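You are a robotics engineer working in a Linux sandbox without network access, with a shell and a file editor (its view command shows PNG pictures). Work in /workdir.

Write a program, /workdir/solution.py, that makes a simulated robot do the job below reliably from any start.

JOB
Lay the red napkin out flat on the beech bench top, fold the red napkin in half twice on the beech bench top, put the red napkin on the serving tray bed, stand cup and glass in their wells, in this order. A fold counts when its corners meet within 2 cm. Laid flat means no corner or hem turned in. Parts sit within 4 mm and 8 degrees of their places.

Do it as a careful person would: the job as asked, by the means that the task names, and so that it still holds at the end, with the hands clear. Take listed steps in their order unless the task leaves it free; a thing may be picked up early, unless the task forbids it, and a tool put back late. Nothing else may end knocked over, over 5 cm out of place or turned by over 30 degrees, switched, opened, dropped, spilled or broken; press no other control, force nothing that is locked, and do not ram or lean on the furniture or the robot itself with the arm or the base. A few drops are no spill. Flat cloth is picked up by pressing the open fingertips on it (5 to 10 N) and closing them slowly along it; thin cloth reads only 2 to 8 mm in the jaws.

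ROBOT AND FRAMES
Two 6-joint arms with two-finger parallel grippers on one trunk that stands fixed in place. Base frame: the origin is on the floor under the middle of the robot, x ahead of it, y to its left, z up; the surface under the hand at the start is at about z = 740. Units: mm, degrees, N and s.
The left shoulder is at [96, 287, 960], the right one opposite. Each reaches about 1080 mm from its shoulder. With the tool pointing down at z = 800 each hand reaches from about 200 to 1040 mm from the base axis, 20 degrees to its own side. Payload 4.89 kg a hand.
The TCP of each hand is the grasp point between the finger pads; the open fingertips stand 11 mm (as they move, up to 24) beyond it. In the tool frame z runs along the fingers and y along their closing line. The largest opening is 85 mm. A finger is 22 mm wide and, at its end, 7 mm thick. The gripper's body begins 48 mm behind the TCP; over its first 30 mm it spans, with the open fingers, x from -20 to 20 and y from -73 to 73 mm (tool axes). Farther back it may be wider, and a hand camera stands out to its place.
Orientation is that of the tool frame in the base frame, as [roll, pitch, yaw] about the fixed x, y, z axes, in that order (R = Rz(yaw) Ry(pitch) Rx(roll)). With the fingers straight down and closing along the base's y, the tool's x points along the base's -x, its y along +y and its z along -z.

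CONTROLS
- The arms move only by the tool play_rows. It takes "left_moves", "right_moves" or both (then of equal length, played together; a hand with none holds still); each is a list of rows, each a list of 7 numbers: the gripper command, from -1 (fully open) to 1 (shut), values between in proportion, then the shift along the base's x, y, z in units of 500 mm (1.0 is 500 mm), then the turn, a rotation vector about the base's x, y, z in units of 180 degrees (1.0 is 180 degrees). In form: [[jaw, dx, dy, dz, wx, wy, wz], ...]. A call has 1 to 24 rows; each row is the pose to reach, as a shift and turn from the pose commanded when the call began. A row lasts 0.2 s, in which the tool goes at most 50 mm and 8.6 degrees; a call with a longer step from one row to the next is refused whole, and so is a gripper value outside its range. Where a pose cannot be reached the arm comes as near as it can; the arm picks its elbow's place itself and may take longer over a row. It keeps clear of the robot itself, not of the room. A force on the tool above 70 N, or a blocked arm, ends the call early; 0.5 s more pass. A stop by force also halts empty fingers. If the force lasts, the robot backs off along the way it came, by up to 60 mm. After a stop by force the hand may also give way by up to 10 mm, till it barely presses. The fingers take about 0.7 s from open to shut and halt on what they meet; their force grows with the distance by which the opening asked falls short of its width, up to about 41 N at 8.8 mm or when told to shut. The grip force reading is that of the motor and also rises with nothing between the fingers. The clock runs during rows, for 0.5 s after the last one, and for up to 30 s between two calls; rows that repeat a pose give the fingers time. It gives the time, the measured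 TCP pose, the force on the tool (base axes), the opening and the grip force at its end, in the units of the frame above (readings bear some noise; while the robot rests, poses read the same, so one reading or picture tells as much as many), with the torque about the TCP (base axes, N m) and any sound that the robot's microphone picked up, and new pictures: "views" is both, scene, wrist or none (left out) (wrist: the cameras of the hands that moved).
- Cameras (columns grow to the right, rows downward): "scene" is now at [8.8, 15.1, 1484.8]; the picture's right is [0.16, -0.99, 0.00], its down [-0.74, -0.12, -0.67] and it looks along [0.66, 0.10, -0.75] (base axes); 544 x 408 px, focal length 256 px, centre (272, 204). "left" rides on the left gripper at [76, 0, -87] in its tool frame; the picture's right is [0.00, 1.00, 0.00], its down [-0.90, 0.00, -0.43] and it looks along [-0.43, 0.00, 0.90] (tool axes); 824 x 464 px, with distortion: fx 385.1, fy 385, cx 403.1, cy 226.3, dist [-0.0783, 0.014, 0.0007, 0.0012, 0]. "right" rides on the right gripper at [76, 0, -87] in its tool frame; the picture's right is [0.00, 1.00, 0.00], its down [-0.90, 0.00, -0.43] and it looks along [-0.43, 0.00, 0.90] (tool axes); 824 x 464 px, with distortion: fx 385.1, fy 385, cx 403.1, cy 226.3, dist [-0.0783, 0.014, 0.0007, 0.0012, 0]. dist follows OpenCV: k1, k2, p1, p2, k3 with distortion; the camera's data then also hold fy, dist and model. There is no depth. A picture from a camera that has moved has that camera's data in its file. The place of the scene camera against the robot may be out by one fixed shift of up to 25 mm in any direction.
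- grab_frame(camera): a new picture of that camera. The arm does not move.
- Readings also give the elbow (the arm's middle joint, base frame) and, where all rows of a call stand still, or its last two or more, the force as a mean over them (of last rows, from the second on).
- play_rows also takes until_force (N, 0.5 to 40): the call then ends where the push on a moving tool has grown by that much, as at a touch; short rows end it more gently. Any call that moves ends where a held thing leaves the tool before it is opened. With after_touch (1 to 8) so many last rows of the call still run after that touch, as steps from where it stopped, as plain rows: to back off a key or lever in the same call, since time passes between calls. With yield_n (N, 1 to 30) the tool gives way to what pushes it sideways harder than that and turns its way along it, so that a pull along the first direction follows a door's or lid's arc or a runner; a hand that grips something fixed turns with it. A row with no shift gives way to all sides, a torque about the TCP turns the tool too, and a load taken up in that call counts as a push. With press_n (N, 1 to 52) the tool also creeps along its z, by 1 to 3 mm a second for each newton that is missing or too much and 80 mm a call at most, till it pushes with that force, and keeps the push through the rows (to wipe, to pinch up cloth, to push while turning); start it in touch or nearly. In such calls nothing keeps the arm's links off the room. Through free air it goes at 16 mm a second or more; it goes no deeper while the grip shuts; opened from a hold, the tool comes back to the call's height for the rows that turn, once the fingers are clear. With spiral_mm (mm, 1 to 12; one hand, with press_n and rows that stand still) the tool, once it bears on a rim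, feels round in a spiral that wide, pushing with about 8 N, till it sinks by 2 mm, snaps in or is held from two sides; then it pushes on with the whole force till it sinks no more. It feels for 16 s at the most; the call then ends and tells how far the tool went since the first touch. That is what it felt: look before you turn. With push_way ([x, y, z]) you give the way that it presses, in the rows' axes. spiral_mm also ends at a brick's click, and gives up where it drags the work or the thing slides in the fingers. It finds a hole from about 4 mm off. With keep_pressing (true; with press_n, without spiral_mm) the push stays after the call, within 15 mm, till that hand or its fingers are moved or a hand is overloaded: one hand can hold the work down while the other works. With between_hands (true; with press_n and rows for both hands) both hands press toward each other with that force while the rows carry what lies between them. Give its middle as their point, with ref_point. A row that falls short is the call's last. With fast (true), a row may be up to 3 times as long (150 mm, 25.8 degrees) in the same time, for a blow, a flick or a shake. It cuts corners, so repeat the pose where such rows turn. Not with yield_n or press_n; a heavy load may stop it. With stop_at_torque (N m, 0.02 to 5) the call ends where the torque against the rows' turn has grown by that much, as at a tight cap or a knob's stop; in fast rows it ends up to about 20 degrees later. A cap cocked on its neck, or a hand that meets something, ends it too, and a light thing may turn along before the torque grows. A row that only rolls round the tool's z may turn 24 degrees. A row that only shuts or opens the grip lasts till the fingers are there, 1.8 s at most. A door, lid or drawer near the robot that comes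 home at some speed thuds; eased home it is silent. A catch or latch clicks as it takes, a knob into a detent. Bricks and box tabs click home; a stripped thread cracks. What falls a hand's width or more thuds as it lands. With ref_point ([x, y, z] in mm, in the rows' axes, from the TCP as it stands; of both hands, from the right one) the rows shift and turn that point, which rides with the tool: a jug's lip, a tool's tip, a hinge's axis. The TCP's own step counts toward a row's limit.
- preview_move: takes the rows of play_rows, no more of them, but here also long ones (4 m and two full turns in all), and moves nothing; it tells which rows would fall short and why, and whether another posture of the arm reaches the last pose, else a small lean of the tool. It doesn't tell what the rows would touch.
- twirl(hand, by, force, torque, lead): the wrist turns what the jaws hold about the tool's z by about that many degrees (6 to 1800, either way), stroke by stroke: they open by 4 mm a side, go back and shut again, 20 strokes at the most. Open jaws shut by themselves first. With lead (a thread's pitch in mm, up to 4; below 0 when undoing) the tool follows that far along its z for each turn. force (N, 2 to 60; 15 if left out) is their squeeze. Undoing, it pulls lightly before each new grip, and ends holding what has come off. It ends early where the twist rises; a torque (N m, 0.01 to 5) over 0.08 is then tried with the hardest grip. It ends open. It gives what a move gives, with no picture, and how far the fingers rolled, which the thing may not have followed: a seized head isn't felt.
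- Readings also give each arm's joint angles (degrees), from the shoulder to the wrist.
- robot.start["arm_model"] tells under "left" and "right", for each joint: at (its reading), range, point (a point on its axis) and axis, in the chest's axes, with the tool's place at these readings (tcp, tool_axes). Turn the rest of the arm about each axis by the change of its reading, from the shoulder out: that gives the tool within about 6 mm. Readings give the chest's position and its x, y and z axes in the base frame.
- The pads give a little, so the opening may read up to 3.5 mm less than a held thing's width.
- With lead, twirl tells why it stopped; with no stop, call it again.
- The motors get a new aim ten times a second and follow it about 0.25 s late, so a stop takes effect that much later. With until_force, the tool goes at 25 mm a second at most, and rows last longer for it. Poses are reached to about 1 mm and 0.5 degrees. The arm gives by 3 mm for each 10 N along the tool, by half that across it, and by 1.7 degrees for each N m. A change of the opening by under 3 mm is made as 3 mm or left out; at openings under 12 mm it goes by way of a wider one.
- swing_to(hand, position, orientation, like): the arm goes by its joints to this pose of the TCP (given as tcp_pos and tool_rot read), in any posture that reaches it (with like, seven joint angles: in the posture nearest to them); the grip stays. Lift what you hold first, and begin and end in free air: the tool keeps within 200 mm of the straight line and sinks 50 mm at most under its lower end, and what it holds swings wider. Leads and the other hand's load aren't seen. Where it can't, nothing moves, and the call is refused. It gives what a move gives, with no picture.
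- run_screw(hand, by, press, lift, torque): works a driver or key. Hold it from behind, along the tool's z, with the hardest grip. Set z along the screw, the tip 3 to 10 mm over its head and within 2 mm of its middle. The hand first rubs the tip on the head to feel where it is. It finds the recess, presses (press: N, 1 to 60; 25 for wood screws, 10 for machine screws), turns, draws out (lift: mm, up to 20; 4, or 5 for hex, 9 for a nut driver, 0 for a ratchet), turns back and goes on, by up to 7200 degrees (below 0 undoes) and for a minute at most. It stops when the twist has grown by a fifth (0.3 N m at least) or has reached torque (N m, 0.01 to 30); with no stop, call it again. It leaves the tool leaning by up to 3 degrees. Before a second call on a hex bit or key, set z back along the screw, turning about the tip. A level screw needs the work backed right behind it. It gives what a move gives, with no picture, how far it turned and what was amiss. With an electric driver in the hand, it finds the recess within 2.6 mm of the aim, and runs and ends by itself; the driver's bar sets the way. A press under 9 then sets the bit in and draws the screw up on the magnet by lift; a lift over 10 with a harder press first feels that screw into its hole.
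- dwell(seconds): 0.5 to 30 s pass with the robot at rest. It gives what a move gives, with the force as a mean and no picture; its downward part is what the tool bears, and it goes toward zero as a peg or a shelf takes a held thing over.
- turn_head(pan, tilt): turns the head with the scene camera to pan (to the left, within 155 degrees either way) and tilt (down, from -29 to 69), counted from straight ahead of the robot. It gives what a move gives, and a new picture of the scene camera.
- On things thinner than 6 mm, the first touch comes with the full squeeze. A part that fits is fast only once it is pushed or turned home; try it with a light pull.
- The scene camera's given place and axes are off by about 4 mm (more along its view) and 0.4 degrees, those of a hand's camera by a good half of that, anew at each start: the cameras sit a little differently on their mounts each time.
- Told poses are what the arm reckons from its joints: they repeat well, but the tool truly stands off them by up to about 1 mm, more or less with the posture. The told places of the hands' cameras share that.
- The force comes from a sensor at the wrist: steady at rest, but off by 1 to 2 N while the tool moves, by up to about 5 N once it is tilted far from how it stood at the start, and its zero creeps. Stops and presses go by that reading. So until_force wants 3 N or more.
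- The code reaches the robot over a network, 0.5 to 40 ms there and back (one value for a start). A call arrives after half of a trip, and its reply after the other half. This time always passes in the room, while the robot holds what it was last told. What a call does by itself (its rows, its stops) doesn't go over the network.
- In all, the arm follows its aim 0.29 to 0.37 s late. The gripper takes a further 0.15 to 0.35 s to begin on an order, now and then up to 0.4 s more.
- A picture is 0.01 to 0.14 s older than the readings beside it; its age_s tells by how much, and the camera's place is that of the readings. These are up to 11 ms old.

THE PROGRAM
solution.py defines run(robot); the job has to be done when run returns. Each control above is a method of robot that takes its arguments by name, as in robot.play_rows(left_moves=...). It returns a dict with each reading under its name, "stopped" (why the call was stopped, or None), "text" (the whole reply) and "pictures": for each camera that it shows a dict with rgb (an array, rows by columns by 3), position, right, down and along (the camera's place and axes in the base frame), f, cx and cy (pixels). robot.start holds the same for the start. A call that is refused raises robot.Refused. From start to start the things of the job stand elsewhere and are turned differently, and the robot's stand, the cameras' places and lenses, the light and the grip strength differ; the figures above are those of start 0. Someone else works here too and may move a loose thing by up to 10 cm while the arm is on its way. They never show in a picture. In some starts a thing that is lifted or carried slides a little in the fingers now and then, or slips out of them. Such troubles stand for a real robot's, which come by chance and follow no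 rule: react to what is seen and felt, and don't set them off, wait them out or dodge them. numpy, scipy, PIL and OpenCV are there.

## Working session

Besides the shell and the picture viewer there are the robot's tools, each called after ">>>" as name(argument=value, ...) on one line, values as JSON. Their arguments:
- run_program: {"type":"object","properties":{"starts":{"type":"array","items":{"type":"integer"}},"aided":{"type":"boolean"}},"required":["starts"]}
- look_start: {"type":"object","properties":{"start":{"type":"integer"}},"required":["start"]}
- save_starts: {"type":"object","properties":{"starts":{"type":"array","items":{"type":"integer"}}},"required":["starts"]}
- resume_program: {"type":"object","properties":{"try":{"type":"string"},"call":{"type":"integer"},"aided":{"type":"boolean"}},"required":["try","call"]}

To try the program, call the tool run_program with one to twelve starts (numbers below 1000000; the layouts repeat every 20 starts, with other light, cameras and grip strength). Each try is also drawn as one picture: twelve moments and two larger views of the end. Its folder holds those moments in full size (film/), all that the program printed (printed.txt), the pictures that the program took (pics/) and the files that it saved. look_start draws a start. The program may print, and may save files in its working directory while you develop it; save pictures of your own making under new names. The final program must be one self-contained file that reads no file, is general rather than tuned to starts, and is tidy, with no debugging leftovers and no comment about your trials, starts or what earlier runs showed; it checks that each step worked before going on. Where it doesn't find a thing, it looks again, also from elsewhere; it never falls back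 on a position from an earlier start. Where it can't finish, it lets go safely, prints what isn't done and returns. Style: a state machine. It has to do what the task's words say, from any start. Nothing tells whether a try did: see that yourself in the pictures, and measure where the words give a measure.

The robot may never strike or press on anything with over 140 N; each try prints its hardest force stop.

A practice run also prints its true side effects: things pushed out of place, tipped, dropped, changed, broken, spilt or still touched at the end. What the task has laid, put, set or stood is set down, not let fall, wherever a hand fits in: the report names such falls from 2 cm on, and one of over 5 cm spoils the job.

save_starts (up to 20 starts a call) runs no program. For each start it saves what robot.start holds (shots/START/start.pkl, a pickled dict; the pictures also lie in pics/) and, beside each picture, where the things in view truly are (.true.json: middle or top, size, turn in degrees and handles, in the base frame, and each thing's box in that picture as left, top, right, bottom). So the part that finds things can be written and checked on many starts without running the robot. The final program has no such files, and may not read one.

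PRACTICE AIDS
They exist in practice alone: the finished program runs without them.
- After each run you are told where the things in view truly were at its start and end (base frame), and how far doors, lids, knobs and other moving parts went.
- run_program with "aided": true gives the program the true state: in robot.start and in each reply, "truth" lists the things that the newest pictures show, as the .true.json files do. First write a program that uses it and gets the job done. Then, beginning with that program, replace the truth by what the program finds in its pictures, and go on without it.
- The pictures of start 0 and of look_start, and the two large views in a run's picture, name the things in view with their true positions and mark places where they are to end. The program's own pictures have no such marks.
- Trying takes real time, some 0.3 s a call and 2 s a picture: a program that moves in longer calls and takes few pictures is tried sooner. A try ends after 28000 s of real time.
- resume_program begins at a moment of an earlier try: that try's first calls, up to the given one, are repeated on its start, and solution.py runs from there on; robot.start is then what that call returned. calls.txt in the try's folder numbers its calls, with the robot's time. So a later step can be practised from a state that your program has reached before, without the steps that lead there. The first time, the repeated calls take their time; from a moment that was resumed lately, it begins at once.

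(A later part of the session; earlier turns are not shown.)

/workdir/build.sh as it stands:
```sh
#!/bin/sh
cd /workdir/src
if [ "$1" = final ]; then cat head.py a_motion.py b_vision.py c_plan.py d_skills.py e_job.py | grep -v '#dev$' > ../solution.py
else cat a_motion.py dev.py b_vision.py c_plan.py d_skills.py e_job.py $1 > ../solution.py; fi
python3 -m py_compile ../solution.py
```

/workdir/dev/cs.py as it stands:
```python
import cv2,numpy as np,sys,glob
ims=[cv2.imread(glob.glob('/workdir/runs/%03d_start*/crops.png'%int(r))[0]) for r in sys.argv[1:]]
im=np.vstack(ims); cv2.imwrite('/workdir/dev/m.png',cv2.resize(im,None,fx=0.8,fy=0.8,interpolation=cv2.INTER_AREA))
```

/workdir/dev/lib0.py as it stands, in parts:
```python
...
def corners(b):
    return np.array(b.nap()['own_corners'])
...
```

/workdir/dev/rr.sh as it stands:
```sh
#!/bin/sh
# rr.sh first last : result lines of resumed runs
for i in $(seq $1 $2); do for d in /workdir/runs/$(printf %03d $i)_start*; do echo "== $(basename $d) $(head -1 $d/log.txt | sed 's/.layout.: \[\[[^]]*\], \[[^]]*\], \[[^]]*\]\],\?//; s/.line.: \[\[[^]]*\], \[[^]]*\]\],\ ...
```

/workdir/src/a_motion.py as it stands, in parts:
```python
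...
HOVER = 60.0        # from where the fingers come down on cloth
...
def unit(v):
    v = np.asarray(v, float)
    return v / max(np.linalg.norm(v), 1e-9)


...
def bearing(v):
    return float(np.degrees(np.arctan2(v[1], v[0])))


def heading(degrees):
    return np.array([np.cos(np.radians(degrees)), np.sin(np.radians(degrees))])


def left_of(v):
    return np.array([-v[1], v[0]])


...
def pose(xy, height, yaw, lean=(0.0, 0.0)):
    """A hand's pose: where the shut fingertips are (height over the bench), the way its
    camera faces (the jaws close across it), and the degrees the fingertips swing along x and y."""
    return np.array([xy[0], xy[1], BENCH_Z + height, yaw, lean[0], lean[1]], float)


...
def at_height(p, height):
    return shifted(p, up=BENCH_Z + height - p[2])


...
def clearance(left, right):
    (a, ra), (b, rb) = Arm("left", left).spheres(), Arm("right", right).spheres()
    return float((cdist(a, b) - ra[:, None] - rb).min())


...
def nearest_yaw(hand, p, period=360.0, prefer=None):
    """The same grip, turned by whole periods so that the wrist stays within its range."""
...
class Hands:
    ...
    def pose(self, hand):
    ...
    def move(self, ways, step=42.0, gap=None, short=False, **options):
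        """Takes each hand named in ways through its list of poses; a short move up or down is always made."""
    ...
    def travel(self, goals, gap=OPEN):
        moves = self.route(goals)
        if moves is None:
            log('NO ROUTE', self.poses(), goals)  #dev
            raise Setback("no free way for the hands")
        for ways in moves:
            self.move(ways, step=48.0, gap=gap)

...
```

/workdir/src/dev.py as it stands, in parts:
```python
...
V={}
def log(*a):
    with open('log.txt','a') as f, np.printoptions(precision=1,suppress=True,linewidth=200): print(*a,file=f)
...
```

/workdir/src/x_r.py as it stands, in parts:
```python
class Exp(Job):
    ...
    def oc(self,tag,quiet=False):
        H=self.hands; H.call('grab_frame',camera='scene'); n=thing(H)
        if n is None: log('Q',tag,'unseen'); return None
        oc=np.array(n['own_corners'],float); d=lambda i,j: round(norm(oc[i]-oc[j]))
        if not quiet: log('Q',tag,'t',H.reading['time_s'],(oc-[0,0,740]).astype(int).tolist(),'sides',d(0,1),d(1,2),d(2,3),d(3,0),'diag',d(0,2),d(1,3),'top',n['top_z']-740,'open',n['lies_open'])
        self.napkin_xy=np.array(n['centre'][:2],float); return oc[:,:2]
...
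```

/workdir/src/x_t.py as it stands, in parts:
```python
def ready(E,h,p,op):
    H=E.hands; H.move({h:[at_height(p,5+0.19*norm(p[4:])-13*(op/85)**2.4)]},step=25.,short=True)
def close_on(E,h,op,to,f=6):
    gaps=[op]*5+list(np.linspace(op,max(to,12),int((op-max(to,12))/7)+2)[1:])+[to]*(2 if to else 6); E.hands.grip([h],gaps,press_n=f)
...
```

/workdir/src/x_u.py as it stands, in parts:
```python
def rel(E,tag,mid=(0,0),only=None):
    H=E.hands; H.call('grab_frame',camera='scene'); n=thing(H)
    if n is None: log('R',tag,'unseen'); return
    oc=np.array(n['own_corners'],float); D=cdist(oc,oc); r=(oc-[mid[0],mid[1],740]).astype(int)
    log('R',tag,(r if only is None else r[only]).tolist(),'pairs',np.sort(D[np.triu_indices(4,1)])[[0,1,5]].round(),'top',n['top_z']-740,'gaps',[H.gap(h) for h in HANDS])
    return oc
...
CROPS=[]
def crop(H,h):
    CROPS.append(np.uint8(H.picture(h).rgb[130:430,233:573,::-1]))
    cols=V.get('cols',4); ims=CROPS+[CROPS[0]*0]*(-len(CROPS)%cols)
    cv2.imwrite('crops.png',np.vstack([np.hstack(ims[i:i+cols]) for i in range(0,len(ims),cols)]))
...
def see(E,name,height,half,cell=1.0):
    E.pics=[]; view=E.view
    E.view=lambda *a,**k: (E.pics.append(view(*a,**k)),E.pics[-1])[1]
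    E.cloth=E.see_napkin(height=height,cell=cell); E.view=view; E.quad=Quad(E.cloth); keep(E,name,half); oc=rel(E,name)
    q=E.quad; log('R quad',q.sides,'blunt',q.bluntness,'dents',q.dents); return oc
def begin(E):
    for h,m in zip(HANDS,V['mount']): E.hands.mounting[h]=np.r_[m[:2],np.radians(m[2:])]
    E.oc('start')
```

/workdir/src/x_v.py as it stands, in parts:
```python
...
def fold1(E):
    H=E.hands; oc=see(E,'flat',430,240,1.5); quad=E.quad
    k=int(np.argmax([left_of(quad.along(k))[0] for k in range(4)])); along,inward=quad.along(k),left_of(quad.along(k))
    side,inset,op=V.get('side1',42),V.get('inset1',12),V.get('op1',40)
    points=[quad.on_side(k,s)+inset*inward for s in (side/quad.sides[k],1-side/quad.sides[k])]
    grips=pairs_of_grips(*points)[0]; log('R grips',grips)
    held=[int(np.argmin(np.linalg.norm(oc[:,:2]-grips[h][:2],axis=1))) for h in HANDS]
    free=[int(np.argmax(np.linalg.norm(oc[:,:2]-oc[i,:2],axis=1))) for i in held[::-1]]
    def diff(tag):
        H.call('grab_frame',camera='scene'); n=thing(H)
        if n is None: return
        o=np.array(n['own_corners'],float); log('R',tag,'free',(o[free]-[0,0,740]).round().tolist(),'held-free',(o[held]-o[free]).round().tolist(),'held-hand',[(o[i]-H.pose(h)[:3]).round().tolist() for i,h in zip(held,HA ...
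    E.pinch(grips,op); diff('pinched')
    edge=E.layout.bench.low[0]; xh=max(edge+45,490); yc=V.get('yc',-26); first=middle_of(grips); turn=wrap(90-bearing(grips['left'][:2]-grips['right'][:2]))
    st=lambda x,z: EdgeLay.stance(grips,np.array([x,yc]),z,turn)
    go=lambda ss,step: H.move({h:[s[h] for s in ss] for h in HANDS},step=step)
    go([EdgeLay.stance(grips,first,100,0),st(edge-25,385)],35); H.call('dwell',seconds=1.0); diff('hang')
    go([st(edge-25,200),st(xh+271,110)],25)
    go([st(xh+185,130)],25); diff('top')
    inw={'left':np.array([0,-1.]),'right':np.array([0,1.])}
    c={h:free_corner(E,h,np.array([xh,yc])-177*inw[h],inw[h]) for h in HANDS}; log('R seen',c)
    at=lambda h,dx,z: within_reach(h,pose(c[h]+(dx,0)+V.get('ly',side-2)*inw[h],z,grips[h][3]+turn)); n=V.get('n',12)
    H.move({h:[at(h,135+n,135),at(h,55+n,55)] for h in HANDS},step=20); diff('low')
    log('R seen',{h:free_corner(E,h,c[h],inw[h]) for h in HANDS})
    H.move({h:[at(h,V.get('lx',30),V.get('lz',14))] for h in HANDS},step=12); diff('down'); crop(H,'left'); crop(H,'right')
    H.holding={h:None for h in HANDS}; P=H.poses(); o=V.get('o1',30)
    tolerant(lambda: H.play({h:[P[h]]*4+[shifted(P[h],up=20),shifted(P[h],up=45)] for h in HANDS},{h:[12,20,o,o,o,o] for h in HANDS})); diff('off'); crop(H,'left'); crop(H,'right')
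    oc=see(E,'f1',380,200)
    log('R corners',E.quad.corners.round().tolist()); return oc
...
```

```bash
cd /workdir; dev/rr.sh 94 94 | tail -n +5; python3 dev/cs.py 94
```

```text
R pinched free [[749.0, 158.0, 1.0], [752.0, -189.0, 1.0]] held-free [[-340.0, -18.0, 4.0], [-345.0, -5.0, 0.0]] held-hand [[-20.0, 30.0, 4.0], [-20.0, -36.0, 0.0]] top 16.0
R hang free [[384.0, 149.0, 56.0], [361.0, -189.0, 52.0]] held-free [[-46.0, -8.0, 333.0], [-22.0, -8.0, 331.0]] held-hand [[-18.0, 32.0, 7.0], [-18.0, -37.0, -0.0]] top 396.0
R top free [[488.0, 158.0, 3.0], [485.0, -191.0, 2.0]] held-free [[168.0, -17.0, 133.0], [169.0, -3.0, 128.0]] held-hand [[-19.0, 32.0, 6.0], [-21.0, -34.0, 0.0]] top 143.0
R seen {'left': array([480., 155.]), 'right': array([ 488., -194.])}
R low free [[488.0, 158.0, 3.0], [485.0, -191.0, 2.0]] held-free [[41.0, -10.0, 58.0], [46.0, 7.0, 53.0]] held-hand [[-18.0, 33.0, 6.0], [-25.0, -30.0, -0.0]] top 69.0
R seen {'left': array([484., 155.]), 'right': array([ 488., -194.])}
R down free [[483.0, 158.0, 3.0], [485.0, -191.0, 2.0]] held-free [[9.0, -11.0, 16.0], [13.0, 3.0, 9.0]] held-hand [[-18.0, 33.0, 5.0], [-20.0, -34.0, -3.0]] top 27.0
R off free [[482.0, 158.0, 4.0], [485.0, -191.0, 1.0]] held-free [[6.0, -9.0, 2.0], [7.0, -2.0, 0.0]] held-hand [[-22.0, 34.0, -53.0], [-26.0, -39.0, -58.0]] top 18.0
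R f1 [[482, 158, 4], [488, 149, 6], [492, -193, 1], [485, -191, 1]] pairs [  7.  11. 351.] top 18.0 gaps [85.2, 85.2]
R quad [175.2 357.1 177.4 359.9] blunt [1.8 6.2 6.6 2.6] dents [ 9.9 12.8  4.   1.2]
R corners [[656.0, 153.0], [481.0, 161.0], [485.0, -197.0], [662.0, -207.0]]
R arched [[4, -6, 11], [2, 3, 13]] pairs [  6.  10. 341.] top 28.0 gaps [42.3, 70.5]
R clear 25.103620170169663 [-0.1  0.9  1.7]
R gripped [[4, -13, 3], [-8, -4, 5]] pairs [  5.  15. 333.] top 19.0 gaps [58.5, 2.1]
R spine moved [-3.   3.5]
R both [[21, -13, 4], [8, 12, 1]] pairs [  6.  29. 344.] top 23.0 gaps [3.3, 2.1]
R free False [(53, True, np.False_), (57, True, True), (58, True, True), (55, True, True), (51, True, True), (58, True, np.False_)]
R top [[63, 268, 17], [28, 186, 173], [3, 0, 2], [-3, 0, 1]] pairs [  6. 180. 276.] top 178.0 gaps [2.7, 2.1]
R near [[33, 141, 21], [18, 43, 66], [3, 0, 3], [-3, 0, 2]] pairs [  6.  78. 147.] top 66.0 gaps [2.7, 2.1]
R down [[43, 117, 34], [16, 21, 34], [3, 0, 2], [-3, 0, 2]] pairs [  6.  41. 130.] top 40.0 gaps [3.9, 2.1]
R off [[39, 116, 28], [22, -3, 26], [3, 0, 3], [-3, 0, 2]] pairs [  6.  30. 126.] top 37.0 gaps [30.0, 14.1]
R f2 [[534, -61, 28], [517, -181, 26], [498, -178, 3], [492, -177, 2]] pairs [  6.  30. 126.] top 37.0 gaps [84.9, 85.2]
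R quad [180.3 152.1 178.6 181. ] blunt [ 1.4  5.6 10.6 20.9] dents [-1.3 10.7 17.9  3.3]
```

View /workdir/dev/m.png

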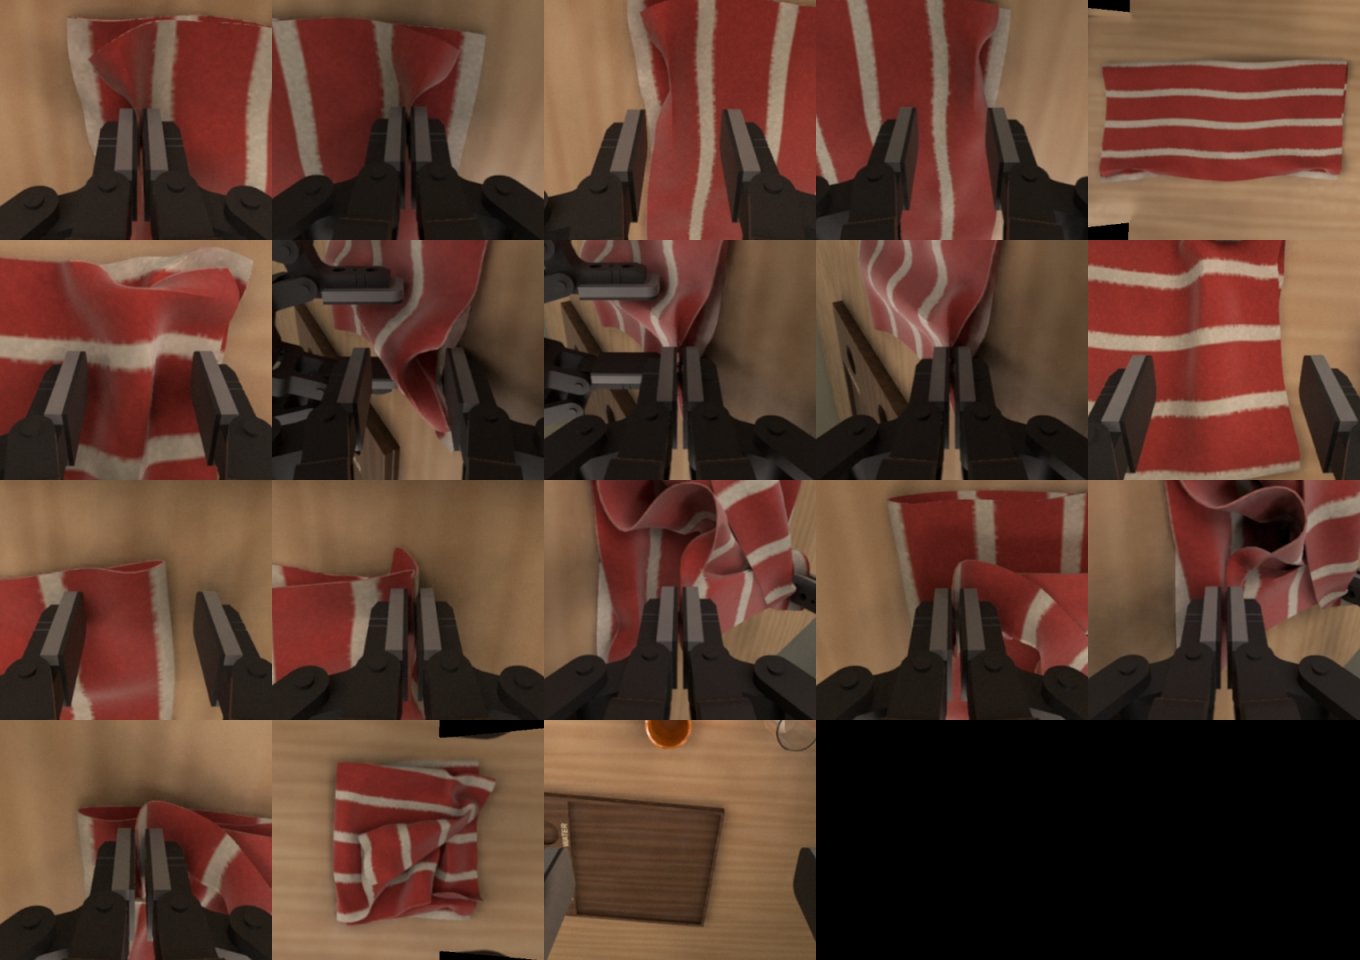

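```bash
cd /workdir; python3 -c "
import cv2,numpy as np
a=cv2.imread('runs/094_start5/crops.png'); b=cv2.imread('runs/093_start5/crops.png')
r=np.vstack([a[300:600,0:1020],np.hstack([b[0:300,340:680],b[0:300,680:1360]])])
cv2.imwrite('dev/m.png',cv2.resize(np.uint8(255*(r/255.)**0.65),None,fx=1.4,fy=1.4,interpolation=cv2.INTER_CUBIC))"
```

```text
(no output)
```

View /workdir/dev/m.png

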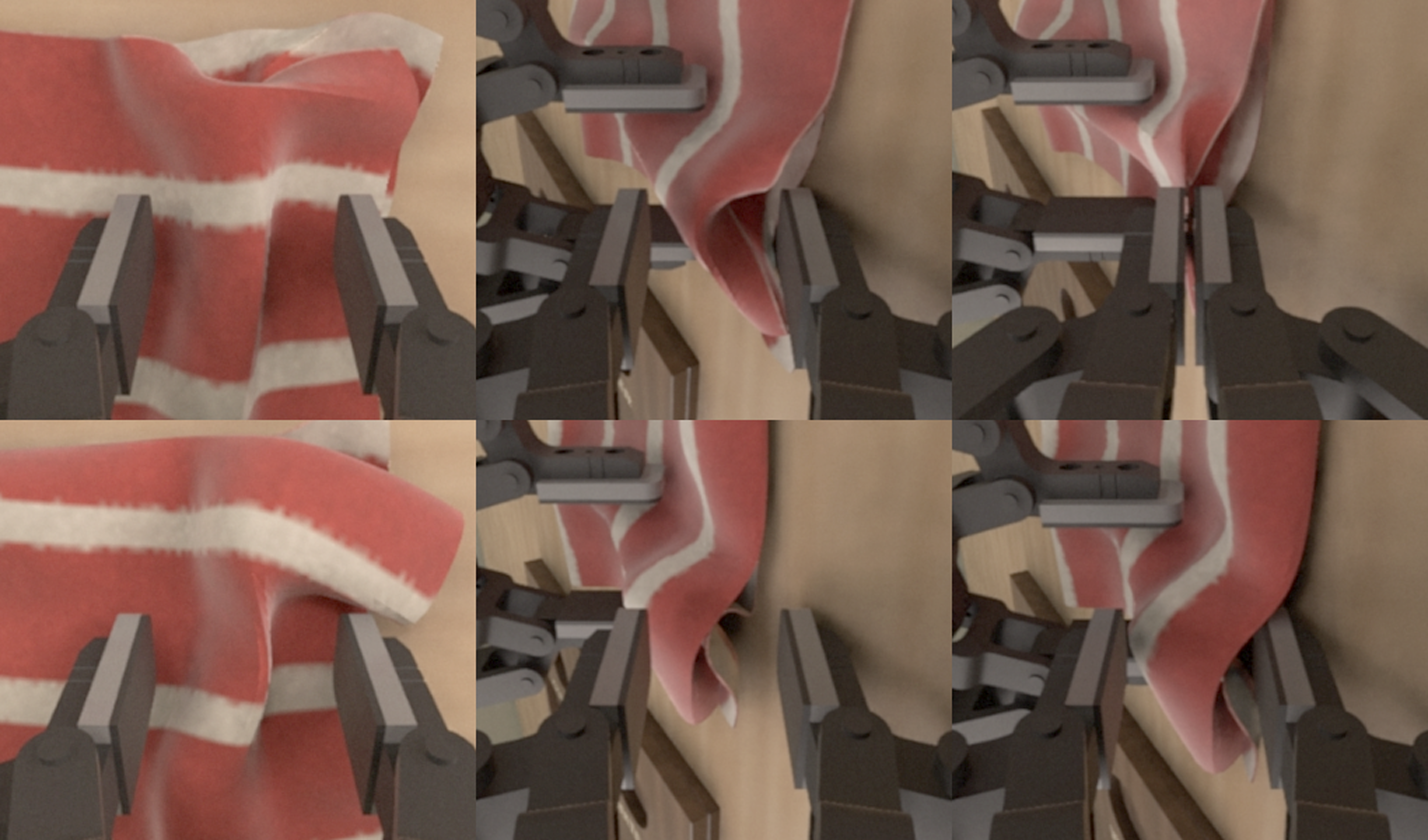

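```bash
cd /workdir; cat > src/x_y.py <<'EOF'
def peel_pose(C,u,v,G,q0,beta,tilt,yaw):
    line=np.cos(np.radians(beta))*v+np.sin(np.radians(beta))*u; out=np.sin(np.radians(beta))*v-np.cos(np.radians(beta))*u
    rel_=G-(C+q0*v); r,t=rel_@out,rel_@line; c,s=heading(tilt)
    return pose(C+q0*v+t*line+r*c*out,r*s+V.get('extra',6),yaw,-V.get('alean',10)*line*min(1,r/60)),line,out
def fold2(E,oc):
    H=E.hands; order=np.argsort(oc[:,1]); ids=order[2:]; q=E.quad
    C,goal=[q.corners[np.argmax(q.corners@w)] for w in ((-1,1),(-1,-1))]; a,b=[q.corners[np.argmax(q.corners@w)] for w in ((1,1),(1,-1))]
    u=unit(goal-C+b-a); v=left_of(u); beta=V.get('beta',40); op=V.get('ops',44); ends,ins=V.get('ends',18),V.get('ins',12)
    S=nearest_yaw('left',pose(a+ends*u-ins*v,0,bearing(u)))
    line=peel_pose(C,u,v,S[:2],0,beta,90,0)[1]; lam=V.get('lam',30)
    B=lambda t,z,o=0: nearest_yaw('right',pose(C+t*line+o*left_of(line),z,bearing(line),lam*line))
    H.travel({'left':at_height(S,HOVER),'right':B(-40,110)},gap=op); ready(E,'left',S,op); close_on(E,'left',op,0); H.holding['left']='napkin'; crop(H,'left'); rel(E,'pinched',C,ids)
    H.move({'right':[B(-15,30)]},gap=85,short=True); G=S[:2]-V.get('gv',10)*v
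    for q0 in V.get('stages',[30,0,-20,-40,-60]):
        p=peel_pose(C,u,v,G,q0,beta,V.get('tilt',75),S[3]+V.get('ayaw',30))[0]
        log('R q0',q0,(p-np.r_[C,740,0,0,0]).round(),'clear',round(clearance(p,H.pose('right'))),round(clearance(p,B(40,10))))
        H.move({'left':[p]},step=15,short=True); rel(E,'peel',C,ids); crop(H,'right'); crop(H,'left')
def experiment(E,H):
    begin(E); oc=fold1(E) if V.get('f1',1) else see(E,'f1',380,200)
    CROPS.append(cv2.resize(cv2.imread('f1.png'),(340,340))[20:320]); fold2(E,oc)
EOF
sed -i "s/; crop(H,'left'); crop(H,'right')//; s/V.get('n',12)/V.get('n',6)/; s/V.get('lx',30)/V.get('lx',25)/; s/V.get('ly',side-2)/V.get('ly',side-5)/" src/x_v.py
sed -i "s/rgb\[130:430,233:573,::-1\]))/rgb[:450,148:658,::-1])); CROPS[-1]=cv2.resize(np.uint8(255*(CROPS[-1]\/255.)**0.7),(340,300),interpolation=cv2.INTER_AREA)/" src/x_u.py
./build.sh "x_r.py x_u.py x_t.py x_v.py x_y.py"; cd dev; python3 -c "from st import *; Q(S5, dict(cols=4))"
```

```text
(no output)
```

>>> resume_program(try="072_start5", call=112, aided=true)

```text
start 5: the program ran to its end; ended at 307 s after 59 calls; force stops 0; side effects: et napkin is still touched; picture: runs/095_start5/film.png
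truly, at the start (base frame, mm): red napkin middle [772.0, -211.0, 748.0], its own corners [[718.0, -84.0, 741.0], [820.0, -265.0, 754.0], [783.0, -164.0, 754.0], [899.0, -204.0, 749.0]], 36% lying open; beech bench top top [780.0, 250.0, 740.0], turned 90.0 degrees; serving tray bed top [693.0, 411.0, 746.0], turned 174.0 degrees; serving tray middle [689.0, 369.0, 747.0], turned 174.0 degrees; orange demitasse cup middle [476.0, -78.0, 767.0], turned -5.0 degrees; small water glass middle [536.0, -266.0, 778.0], turned 125.0 degrees; almond cookie box middle [485.0, -420.0, 759.0], turned -3.0 degrees; sugar cube box middle [608.0, -470.0, 755.0], turned -87.0 degrees; shipping label middle [725.0, -475.0, 815.0], turned -90.0 degrees; ground coffee pack middle [485.0, -515.0, 760.0], turned 2.0 degrees
truly, at the end (base frame, mm): red napkin middle [569.0, -26.0, 762.0], its own corners [[501.0, 168.0, 751.0], [528.0, 153.0, 765.0], [488.0, -186.0, 741.0], [487.0, -181.0, 741.0]], 39% lying open; beech bench top top [780.0, 250.0, 740.0], turned 90.0 degrees; serving tray middle [689.0, 369.0, 747.0], turned 174.0 degrees; orange demitasse cup middle [433.0, 457.0, 767.0], turned 34.0 degrees
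```

```bash
cd /workdir; dev/rr.sh 95 95 | tail -n +12; sed -i 's/fx=0.8,fy=0.8/fx=1.0,fy=1.0/' dev/cs.py; python3 dev/cs.py 95
```

```text
R off free [[482.0, 158.0, 3.0], [484.0, -191.0, 1.0]] held-free [[-2.0, -8.0, -1.0], [2.0, -5.0, 0.0]] held-hand [[-24.0, 32.0, -57.0], [-26.0, -39.0, -58.0]] top 17.0
R f1 [[482, 158, 3], [480, 150, 2], [486, -196, 1], [484, -191, 1]] pairs [  5.   8. 354.] top 17.0 gaps [85.2, 84.9]
R quad [172.6 357.8 175.5 362.6] blunt [1.1 5.9 6.6 2.9] dents [ 9.2 11.3  6.8  7.7]
R corners [[656.0, 155.0], [483.0, 157.0], [484.0, -201.0], [660.0, -208.0]]
R pinched [[17, 5, 2], [13, 10, 2]] pairs [  5.   6. 354.] top 17.0 gaps [2.1, 44.1]
R q0 30 [122. -55.  65. -60.  -8.   6.] clear 35 53
R peel [[27, 6, 6], [13, 10, 3]] pairs [  5.  15. 354.] top 79.0 gaps [2.1, 84.9]
R q0 0 [113. -66.  83. -60.  -8.   6.] clear 41 52
R peel [[40, 4, 2], [12, 10, 3]] pairs [  5.  29. 354.] top 99.0 gaps [2.1, 84.9]
R q0 -20 [107. -74.  96. -60.  -8.   6.] clear 48 39
R peel [[43, 2, 7], [14, 10, 3]] pairs [  5.  30. 354.] top 113.0 gaps [2.1, 84.9]
R q0 -40 [101. -81. 108. -60.  -8.   6.] clear 37 26
R peel [[44, 0, 14], [15, 10, 6]] pairs [  5.  32. 354.] top 124.0 gaps [2.1, 84.9]
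R q0 -60 [ 95. -88. 121. -60.  -8.   6.] clear 27 15
R peel [[44, -4, 25], [17, 9, 12]] pairs [  5.  33. 353.] top 137.0 gaps [2.1, 84.9]
```

View /workdir/dev/m.png

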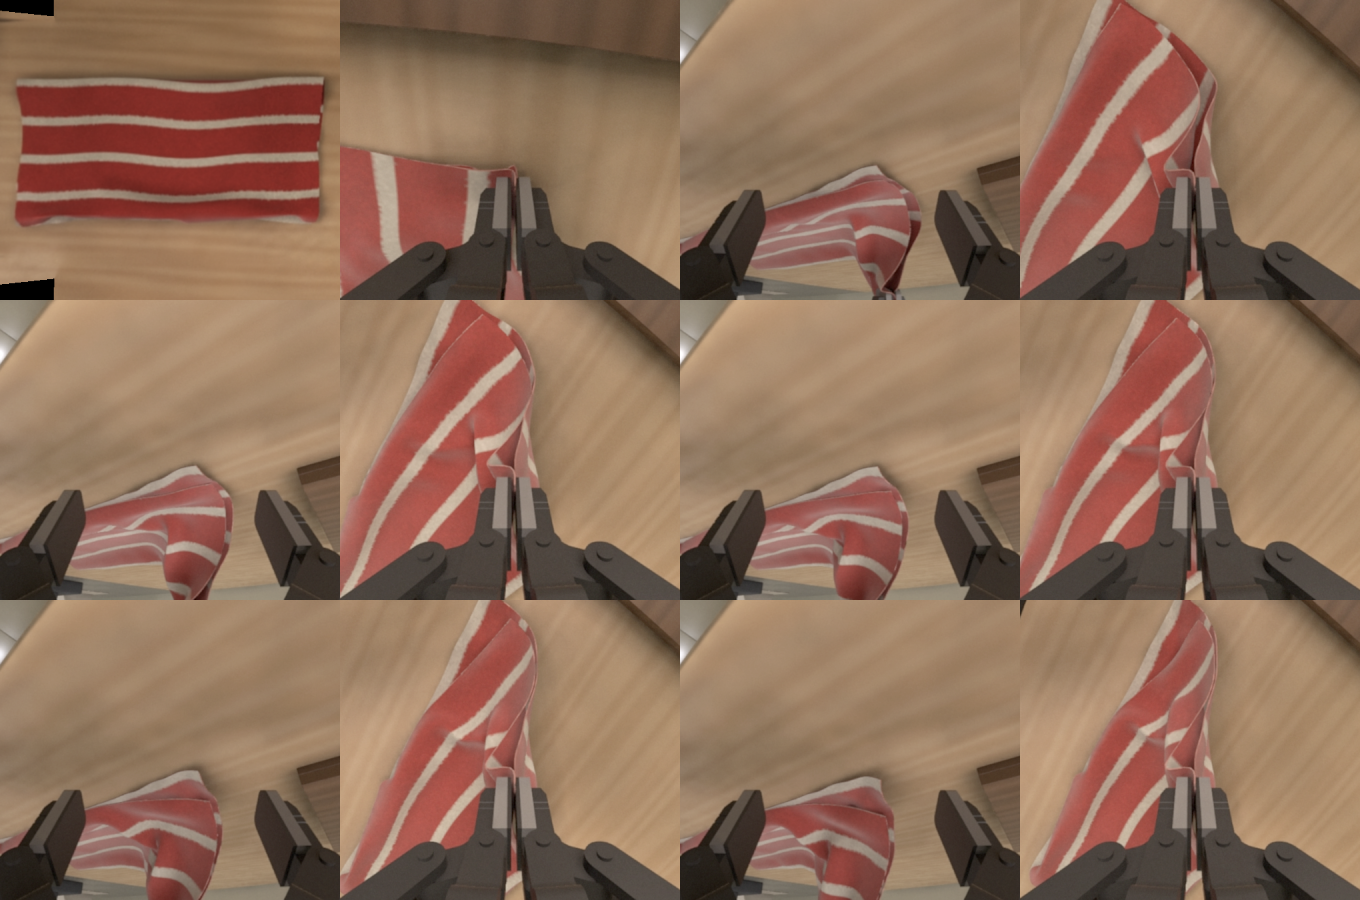

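```bash
cd /workdir; dev/rr.sh 73 84 | cut -c1-190 | head -150
```

```text
== 073_start5 {  'steps': 4}
clear 37.39231391201879
R pressed [[-81, 181, 1], [-81, 172, 3], [-80, -180, 1], [-81, -172, 1]] max 362.0 gaps [76.8, 75.9] Fz [0.9, 1.4] M [-0.03, -0.1]
R closing [[-80, 180, 1], [-80, 171, 3], [-80, -178, 1], [-81, -170, 1]] max 359.0 gaps [61.2, 61.2] Fz [6.6, 6.1] M [0.09, -0.09]
R closing [[-78, 173, 1], [-78, 164, 3], [-79, -170, 1], [-81, -162, 1]] max 344.0 gaps [45.6, 45.9] Fz [7.3, 6.9] M [-0.01, -0.1]
R closing [[-78, 165, 1], [-79, 156, 3], [-80, -163, 1], [-81, -155, 1]] max 329.0 gaps [30.9, 31.2] Fz [5.3, 5.0] M [0.08, -0.07]
R closing [[-75, 161, 1], [-76, 152, 2], [-81, -154, 1], [-80, -148, 1]] max 316.0 gaps [12.9, 13.2] Fz [5.9, 7.1] M [-0.04, -0.1]
R pinched [[-68, 162, 1], [-69, 152, 2], [-78, -153, 1], [-77, -148, 1]] max 316.0 gaps [5.1, 10.8] Fz [3.5, 8.0] M [0.06, -0.12]
R hang [[-59, 2, 42], [-63, 10, 57], [-64, -4, 42], [-56, 0, 39]] max 22.0 gaps [2.7, 10.5] Fz [0.2, 0.6] M [-0.05, -0.06]
== 074_start5 {  'op': 81, 'f': 10}
clear 37.39231391201879
R pinched [[-77, 148, 1], [-79, 132, 2], [-75, -142, 1], [-74, -137, 1]] max 291.0 gaps [2.7, 3.9] Fz [11.0, 9.5] M [-0.1, -0.08]
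R hang [[-83, 0, 58], [-85, 4, 76], [-72, -4, 62], [-57, -4, 54]] max 37.0 gaps [2.7, 3.9] Fz [0.6, 0.3] M [-0.02, -0.1]
== 075_start5 {  'op': 52, 'f': 8}
clear 37.39231391201879
R pinched [[-80, 162, 1], [-81, 150, 2], [-66, -161, 1], [-68, -154, 1]] max 324.0 gaps [7.2, 9.9] Fz [8.0, 10.0] M [-0.01, -0.07]
R hang [[41, 40, 1], [-71, 0, 61], [-57, 4, 45], [25, -23, 1]] max 134.0 gaps [3.3, 9.6] Fz [0.3, -0.3] M [-0.02, -0.15]
== 076_start5 {  'lean': [22, 0], 'f': 8, 'op': 81}
clear 34.96247320656539
R pinched [[-65, 160, 1], [-72, 142, 2], [-78, -148, 1], [-75, -147, 1]] max 309.0 gaps [3.9, 4.5] Fz [7.9, 10.4] M [0.0, -0.14]
R hang [[-58, 0, 33], [-65, 5, 59], [-77, 0, 58], [-68, -5, 56]] max 31.0 gaps [3.3, 2.4] Fz [0.5, 0.7] M [-0.11, -0.03]
== 077_start5 {  'op': 84, 'gather': [[84, 48]], 'f': 6, 'cs': 9}
clear 37.39231391201879
SETBACK stopped: stopped in row 1 (left hand): the held thing left the tool; the commanded pose is now the measured one END
== 078_start5 {  'op': 81, 'f': 28, 'cs': 10}
clear 37.39231391201879
R pinched [[-78, 147, 1], [-79, 138, 3], [-79, -144, 1], [-80, -136, 1]] max 292.0 gaps [87.9, 87.9] Fz [30.3, 21.4] M [-0.01, -0.17]
SETBACK stopped: stopped in row 4 (right hand): the held thing left the tool; the commanded pose is now the measured one END
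== 079_start5 {  'op': 84, 'f': 6, 'free': 4, 'cs': 9}
clear 37.39231391201879
R pinched [[-64, 159, 1], [-67, 147, 3], [-78, -148, 1], [-67, -151, 2]] max 311.0 gaps [3.6, 3.3] Fz [1.6, 1.6] M [-0.02, -0.09]
R hang [[-70, -2, 46], [-73, 8, 63], [-80, 0, 62], [-53, -3, 44]] max 33.0 gaps [3.3, 2.7] Fz [0.1, 0.2] M [-0.07, -0.03]
== 080_start5 {  'op': 84, 'gather': [[84, 48]], 'f': 6, 'cs': 9}
clear 37.39231391201879
R gathered [[-80, 172, 1], [-81, 164, 3], [-74, -172, 1], [-75, -165, 1]] max 345.0 gaps [84.0, 84.3] Fz [0.4, 0.4] M [0.0, -0.08]
R pinched [[-84, 143, 1], [-84, 134, 2], [-77, -143, 1], [-77, -136, 1]] max 287.0 gaps [8.1, 9.9] Fz [5.8, 6.4] M [-0.03, -0.03]
R hang [[49, 30, 1], [-78, 8, 72], [-56, 4, 57], [86, -17, 1]] max 181.0 gaps [7.2, 9.3] Fz [0.6, 0.3] M [-0.03, -0.01]
== 081_start5 {  'op': 84, 'gather': [[84, 40]], 'f': 6, 'cs': 9, 'free': 4, 'inh': 28}
clear 48.12745495524615
R gathered [[-79, 167, 1], [-80, 159, 3], [-80, -163, 1], [-80, -156, 1]] max 331.0 gaps [84.0, 84.9] Fz [0.5, -0.2] M [-0.05, -0.11]
R pinched [[-71, 144, 1], [-72, 135, 2], [-79, -138, 1], [-76, -132, 1]] max 283.0 gaps [3.9, 9.9] Fz [0.9, 1.6] M [0.05, -0.07]
R hang [[23, -10, 16], [-65, 8, 74], [-66, 2, 63], [5, -30, 21]] max 108.0 gaps [3.6, 9.6] Fz [0.4, -0.5] M [0.04, -0.01]
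== 082_start5 { }
clear 124.84762351285579
R first [[-75, 157, 1], [-76, 148, 2], [-71, -156, 1], [-73, -149, 1]] max 314.0 top 34.0 gaps [35.1, 33.9] F [[-0.1, -0.7, 5.9], [2.7, -1.1, 12.8]] r [-56.1  -0.5   8. ]
R more [[-94, 119, 1], [-93, 110, 2], [-77, -115, 1], [-69, -120, 2]] max 241.0 top 43.0 gaps [3.3, 12.9] F [[0.0, 0.1, 0.7], [2.4, 1.7, 10.9]] r [-59.1   0.5   9. ]
R pinched [[-95, 118, 1], [-93, 109, 2], [-79, -114, 1], [-69, -120, 2]] max 240.0 top 45.0 gaps [3.3, 10.5] F [[0.2, 0.3, 0.7], [1.4, 2.2, 9.1]] r [-59.1   0.5   9. ]
R hang [[-71, -1, 55], [-75, 6, 70], [-44, 0, 51], [-37, 0, 51]] max 43.0 top 239.0 gaps [3.3, 10.5] F [[0.8, 0.2, -0.4], [0.5, 0.9, 0.8]] r [-67.1  -0.5 193. ]
== 083_start5 {  'd': 10, 'g1': 24, 'free': 4, 'dz': -20}
clear 129.29061627095652
R first [[-77, 151, 1], [-77, 142, 2], [-70, -150, 1], [-72, -143, 1]] max 302.0 top 32.0 gaps [24.0, 24.9] F [[0.3, -0.3, 4.5], [2.2, 0.9, 12.5]] r [-62.1   0.5   9. ]
R more [[-75, 147, 1], [-79, 128, 2], [-57, -144, 1], [-53, -143, 1]] max 293.0 top 36.0 gaps [3.6, 10.8] F [[-0.1, -0.1, 0.8], [0.2, 1.5, 7.6]] r [-63.1   0.5   8. ]
R pinched [[-78, 143, 1], [-86, 114, 2], [-56, -145, 1], [-53, -143, 1]] max 290.0 top 41.0 gaps [3.6, 3.6] F [[-0.4, 0.2, 1.3], [1.3, 1.0, 1.4]] r [-64.1  -0.5   9. ]
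R hang [[-35, 0, 46], [-50, 13, 67], [-34, -3, 42], [-24, 0, 38]] max 41.0 top 240.0 gaps [3.6, 3.6] F [[-0.9, -0.4, 0.2], [1.4, 0.8, 0.9]] r [-71.1  -0.5 190. ]
== 084_start5 {  'mount': [[-1.9, 0.8, 0.2, 0.3], [0.1, -1.0, 0.0, 0.1]]}
R flat [[764, 156, 1], [408, 150, 1], [411, -200, 2], [764, -191, 1]] pairs [347. 350. 501.] top 9.0 gaps [85.2, 85.2]
R quad [352.2 350.7 344.9 356.1] blunt [4.8 2.  3.7 3.9] dents [ 5.3  1.1 11.5 13.9]
R f1 [[452, 162, 1], [434, 151, 1], [441, -204, 1], [456, -192, 1]] pairs [ 19.  21. 366.] top 26.0 gaps [30.0, 84.9]
R quad [174.7 363.6 172.9 344.5] blunt [ 0.5 11.3  3.1  3.2] dents [6.3 0.5 2.9 1.3]
R line [614.3 -20.2] [426.8 -22.9]
R pinched [[-53, 176, 2], [-80, 159, 1], [-76, -164, 1], [-55, -162, 1]] pairs [ 21.  32. 342.] top 19.0 gaps [8.7, 1.2]
SETBACK stopped: stopped in row 13 (right hand): the held thing left the tool; the commanded pose is now the measured one END
```

```bash
cd /workdir; ls -lt src/x_*.py | head -14; cat src/x_q.py | cut -c1-260; cat dev/t11.py | head -40; cat dev/t5.py | head -30
```

```text
-rw-r--r-- 1 agent agent 1602 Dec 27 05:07 src/x_u.py
-rw-r--r-- 1 agent agent 2611 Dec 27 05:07 src/x_v.py
-rw-r--r-- 1 agent agent 1696 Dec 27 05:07 src/x_y.py
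-rw-r--r-- 1 agent agent 4430 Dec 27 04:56 src/x_w.py
-rw-r--r-- 1 agent agent 4036 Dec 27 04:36 src/x_t.py
-rw-r--r-- 1 agent agent 4455 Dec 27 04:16 src/x_s.py
-rw-r--r-- 1 agent agent 3569 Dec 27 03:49 src/x_q.py
-rw-r--r-- 1 agent agent 2363 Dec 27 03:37 src/x_o.py
-rw-r--r-- 1 agent agent 2619 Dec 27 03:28 src/x_n.py
-rw-r--r-- 1 agent agent 3712 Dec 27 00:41 src/x_k.py
-rw-r--r-- 1 agent agent   68 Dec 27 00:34 src/x_k2.py
-rw-r--r-- 1 agent agent  108 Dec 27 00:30 src/x_k1.py
-rw-r--r-- 1 agent agent  760 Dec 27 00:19 src/x_e6.py
-rw-r--r-- 1 agent agent 3417 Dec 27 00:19 src/x_r.py
def rel(E,tag,mid=(0,0)):
    H=E.hands; H.call('grab_frame',camera='scene'); n=thing(H)
    if n is None: log('R',tag,'unseen'); return
    oc=np.array(n['own_corners'],float); D=cdist(oc,oc)
    log('R',tag,(oc-[mid[0],mid[1],740]).astype(int).tolist(),'pairs',np.sort(D[np.triu_indices(4,1)])[[0,1,5]].round(),'top',n['top_z']-740,'gaps',[H.gap(h) for h in HANDS])
def tolerant(f):
    for _ in range(3):
        try: return f()
        except Setback as e: log('R stop',e)
def keep(E,name,half,px=500):
    g=Grid.around(E.cloth.centre,half,2*half/px); m=Map(E.pics,g,3.)
    im=np.dstack([np.exp(m.mix(np.float32(v)))-6 for v in np.eye(3)[::-1]]).clip(0,255).astype(np.uint8); cv2.imwrite(name+'.png',im[::-1,::-1][:px,:px])
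def see(E,name,height,half,cell=1.0):
    E.pics=[]; view=E.view
    E.view=lambda *a,**k: (E.pics.append(view(*a,**k)),E.pics[-1])[1]
    E.cloth=E.see_napkin(height=height,cell=cell); E.view=view; E.quad=Quad(E.cloth); keep(E,name,half); rel(E,name)
    q=E.quad; log('R quad',q.sides,'blunt',q.bluntness,'dents',q.dents)
def begin(E):
    for h,m in zip(HANDS,V['mount']): E.hands.mounting[h]=np.r_[m[:2],np.radians(m[2:])]
    E.oc('start')
def pinch2(E,g,ops,f,free):
    H=E.hands; names=list(g)
    top=max(ops.values())
    H.travel({h:at_height(p,HOVER) for h,p in g.items()},gap=top)
    low={h:at_height(p,5+0.15*norm(p[4:])-13*(ops[h]/85)**2.4*0) for h,p in g.items()}
    H.play({h:[at_height(g[h],30),low[h],low[h]] for h in names},{h:[ops[h]]*3 for h in names}); 
    n=int((top-12)/8)+1
    gaps={h:[ops[h]]*5+list(np.linspace(ops[h],12,n+1)[1:])+([] if free else [0]*5) for h in names}
    H.play({h:[H.pose(h)]*len(gaps[h]) for h in names},gaps,press_n=f)
    if free:
        tolerant(lambda: H.move({h:[shifted(H.pose(h),up=free)] for h in names},short=True)); H.grip(names,[0]*3)
    H.holding.update({h:'napkin' for h in names})
def dent(E):
    H=E.hands; q=E.quad; k=int(np.argmax([left_of(q.along(k))[0] for k in range(4)])); n=left_of(q.along(k))
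    op,inset=V.get('dop',52),V.get('din',20)
    p=E.edge_grips('right',q.on_side(k)+inset*n,n,{})[0]
    H.travel({'right':at_height(p,HOVER)},gap=op); H.move({'right':[at_height(p,5)]},step=25.0)
    gaps=[op]*5+list(np.arange(op-8,11,-8))+[0]*3; shift=np.clip((op-np.array([op]+gaps[:-1],float))/2,0,op/2)*V.get('follow',1)
    s=H.pose('right'); H.play({'right':[shifted(s,d*n) for d in shift]},{'right':gaps},press_n=6); H.picture('right')
    H.move({'right':[shifted(H.pose('right'),up=4)]*3},gap=16,short=True); tolerant(lambda: H.move({'right':[at_height(H.pose('right'),HOVER)]},short=True))
def f2(E):
    H=E.hands; quad=E.quad; k=int(np.argmin([left_of(quad.along(k))[0] for k in range(4)]))
    across,middle=left_of(unit(quad.along(k)-quad.along(k+2))),(quad.corner(k+2)+quad.corner(k+3))/2
    spine,hems=(E.cloth.border(middle,way*across) for way in (1,-1)); u=unit(hems-spine); w=left_of(u)
    log('R line',spine,hems)
    a,b=spine+V.get('ins',14)*u+V.get('offs',0)*w,hems-V.get('inh',2)*u+V.get('offh',0)*w
    grips,plan=E.plan_pair([g for g in pairs_of_grips(a,b) if norm(g['left'][:2]-a)<1],lambda g: SECOND_FOLD.plan(E.layout,g,lambda c:True))
    pinch2(E,grips,{'left':V.get('ops',48),'right':V.get('oph',48)},V.get('f',6),V.get('free',0)); rel(E,'pinched',(spine+hems)/2); [H.picture(h) for h in HANDS]
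    E.lay(plan); E.release(HANDS,30); see(E,'f2',320,150)
def experiment(E,H):
    begin(E)
    if V.get('from','flat')=='flat':
        see(E,'flat',430,240,1.5); dent(E); E.doubted=True; E.first_fold()
    see(E,'f1',380,220); f2(E)
# kinematic mock of open_heap with the heap seen in run 071
from t5 import *
import sn,copy
def moved(c,spot,shift,turn):
    n=copy.copy(c); g=Grid.around(c.centre+shift,260,1.5); P=g.points()-spot-shift
    R=np.array([heading(turn),heading(turn+90)]); src=P@R.T+spot
    n.mask=c.grid.sample(np.float32(c.mask),src)>0.5; n.grid=g; n.outline=g.outline(n.mask); n.centre=g.points()[n.mask].mean(0); return n
for s in map(int,sys.argv[2:]):
    J,th=mk(s); H=J.hands; d=f'/workdir/runs/071_start{s}'; t0,t1,oc=sn.moments(d,'inspected')[0]
    P=[loadpic(f) for t,f in sn.timed(d) if t0-6<t<=t1+0.05 and 'scene' not in f][-2:]
    V['first']=sys.argv[1].split(','); J.heap=oc.astype(float); out=[s]; t=time.time()
    try:
        J.cloth=Cloth(P,J.layout.bench,Grid.around(oc[:,:2].mean(0),260,1.5)); J.napkin_xy=J.cloth.centre
        real=J.slide
        def slide(spot,shift,turn,**k):
            real(spot,shift,turn); out.extend(['slid',shift.round(),round(turn)]); J.cloth=moved(J.cloth,spot,shift,turn)
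            J.heap[:,:2]=[spot+shift+turned(q-spot,turn) for q in J.heap[:,:2]]
        J.slide=slide
        for _ in range(3):
            J.open_heap()
            if J.picks: out+=[np.round(x) for x in [l for l in LOG if l[0]=='heap ends'][-1][1:]]; break
    except Setback as e: out+=['SETBACK',e]
    print(*out,'t',round(H.reading['time_s']),'cpu',round(time.time()-t,1),flush=True)
# kinematic mock: tests planning of the rough lays, views and parking in all layouts
from t4 import *
for f in ('d_skills.py','e_job.py'): exec(open('/workdir/src/'+f).read())
import vt
truth=show=lambda *a,**k: None
LOG=[]
def log(*a): LOG.append(a)
class Mock:
    class Refused(Exception): pass
    def __init__(s):
        s.state={'time_s':0.}
        for h,p in (('left',[653.4,440.3,1040.]),('right',[551.3,-101.3,1076.9])):
            s.state.update({h+'_tcp_pos':np.array(p),h+'_tool_rot':[180.,0,180.],h+'_finger_gap':85.,h+'_force':[0,0,0]})
        s.start=dict(s.state)
    def play_rows(s,**k):
        for h in HANDS:
            if h+'_moves' in k:
                r=np.array(k[h+'_moves']); n=len(r)
                st=np.linalg.norm(np.diff(np.vstack([np.zeros(3),r[:,1:4]]),axis=0),axis=1).max()*500
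                if st>50: raise s.Refused(f'step {st}')
                r=r[-1]
                s.state[h+'_tcp_pos']=s.state[h+'_tcp_pos']+r[1:4]*500
                R=Rotation.from_rotvec(r[4:]*np.pi)*Rotation.from_euler('xyz',s.state[h+'_tool_rot'],degrees=True)
                s.state[h+'_tool_rot']=R.as_euler('xyz',degrees=True); s.state[h+'_finger_gap']=max(2.,(1-r[0])*42.5)
        s.state['time_s']+=0.2*n+0.5
        return dict(s.state,stopped=None)
    def dwell(s,seconds): return dict(s.state,stopped=None)
Job.pick_edge=lambda s,h,c,pts,i: s.pick(h,[(pts[0]-i*c.o,left_of(c.o) if i==18 else c.o)],40)
class FakeCloth:
    def __init__(s,o): s.o=o
```

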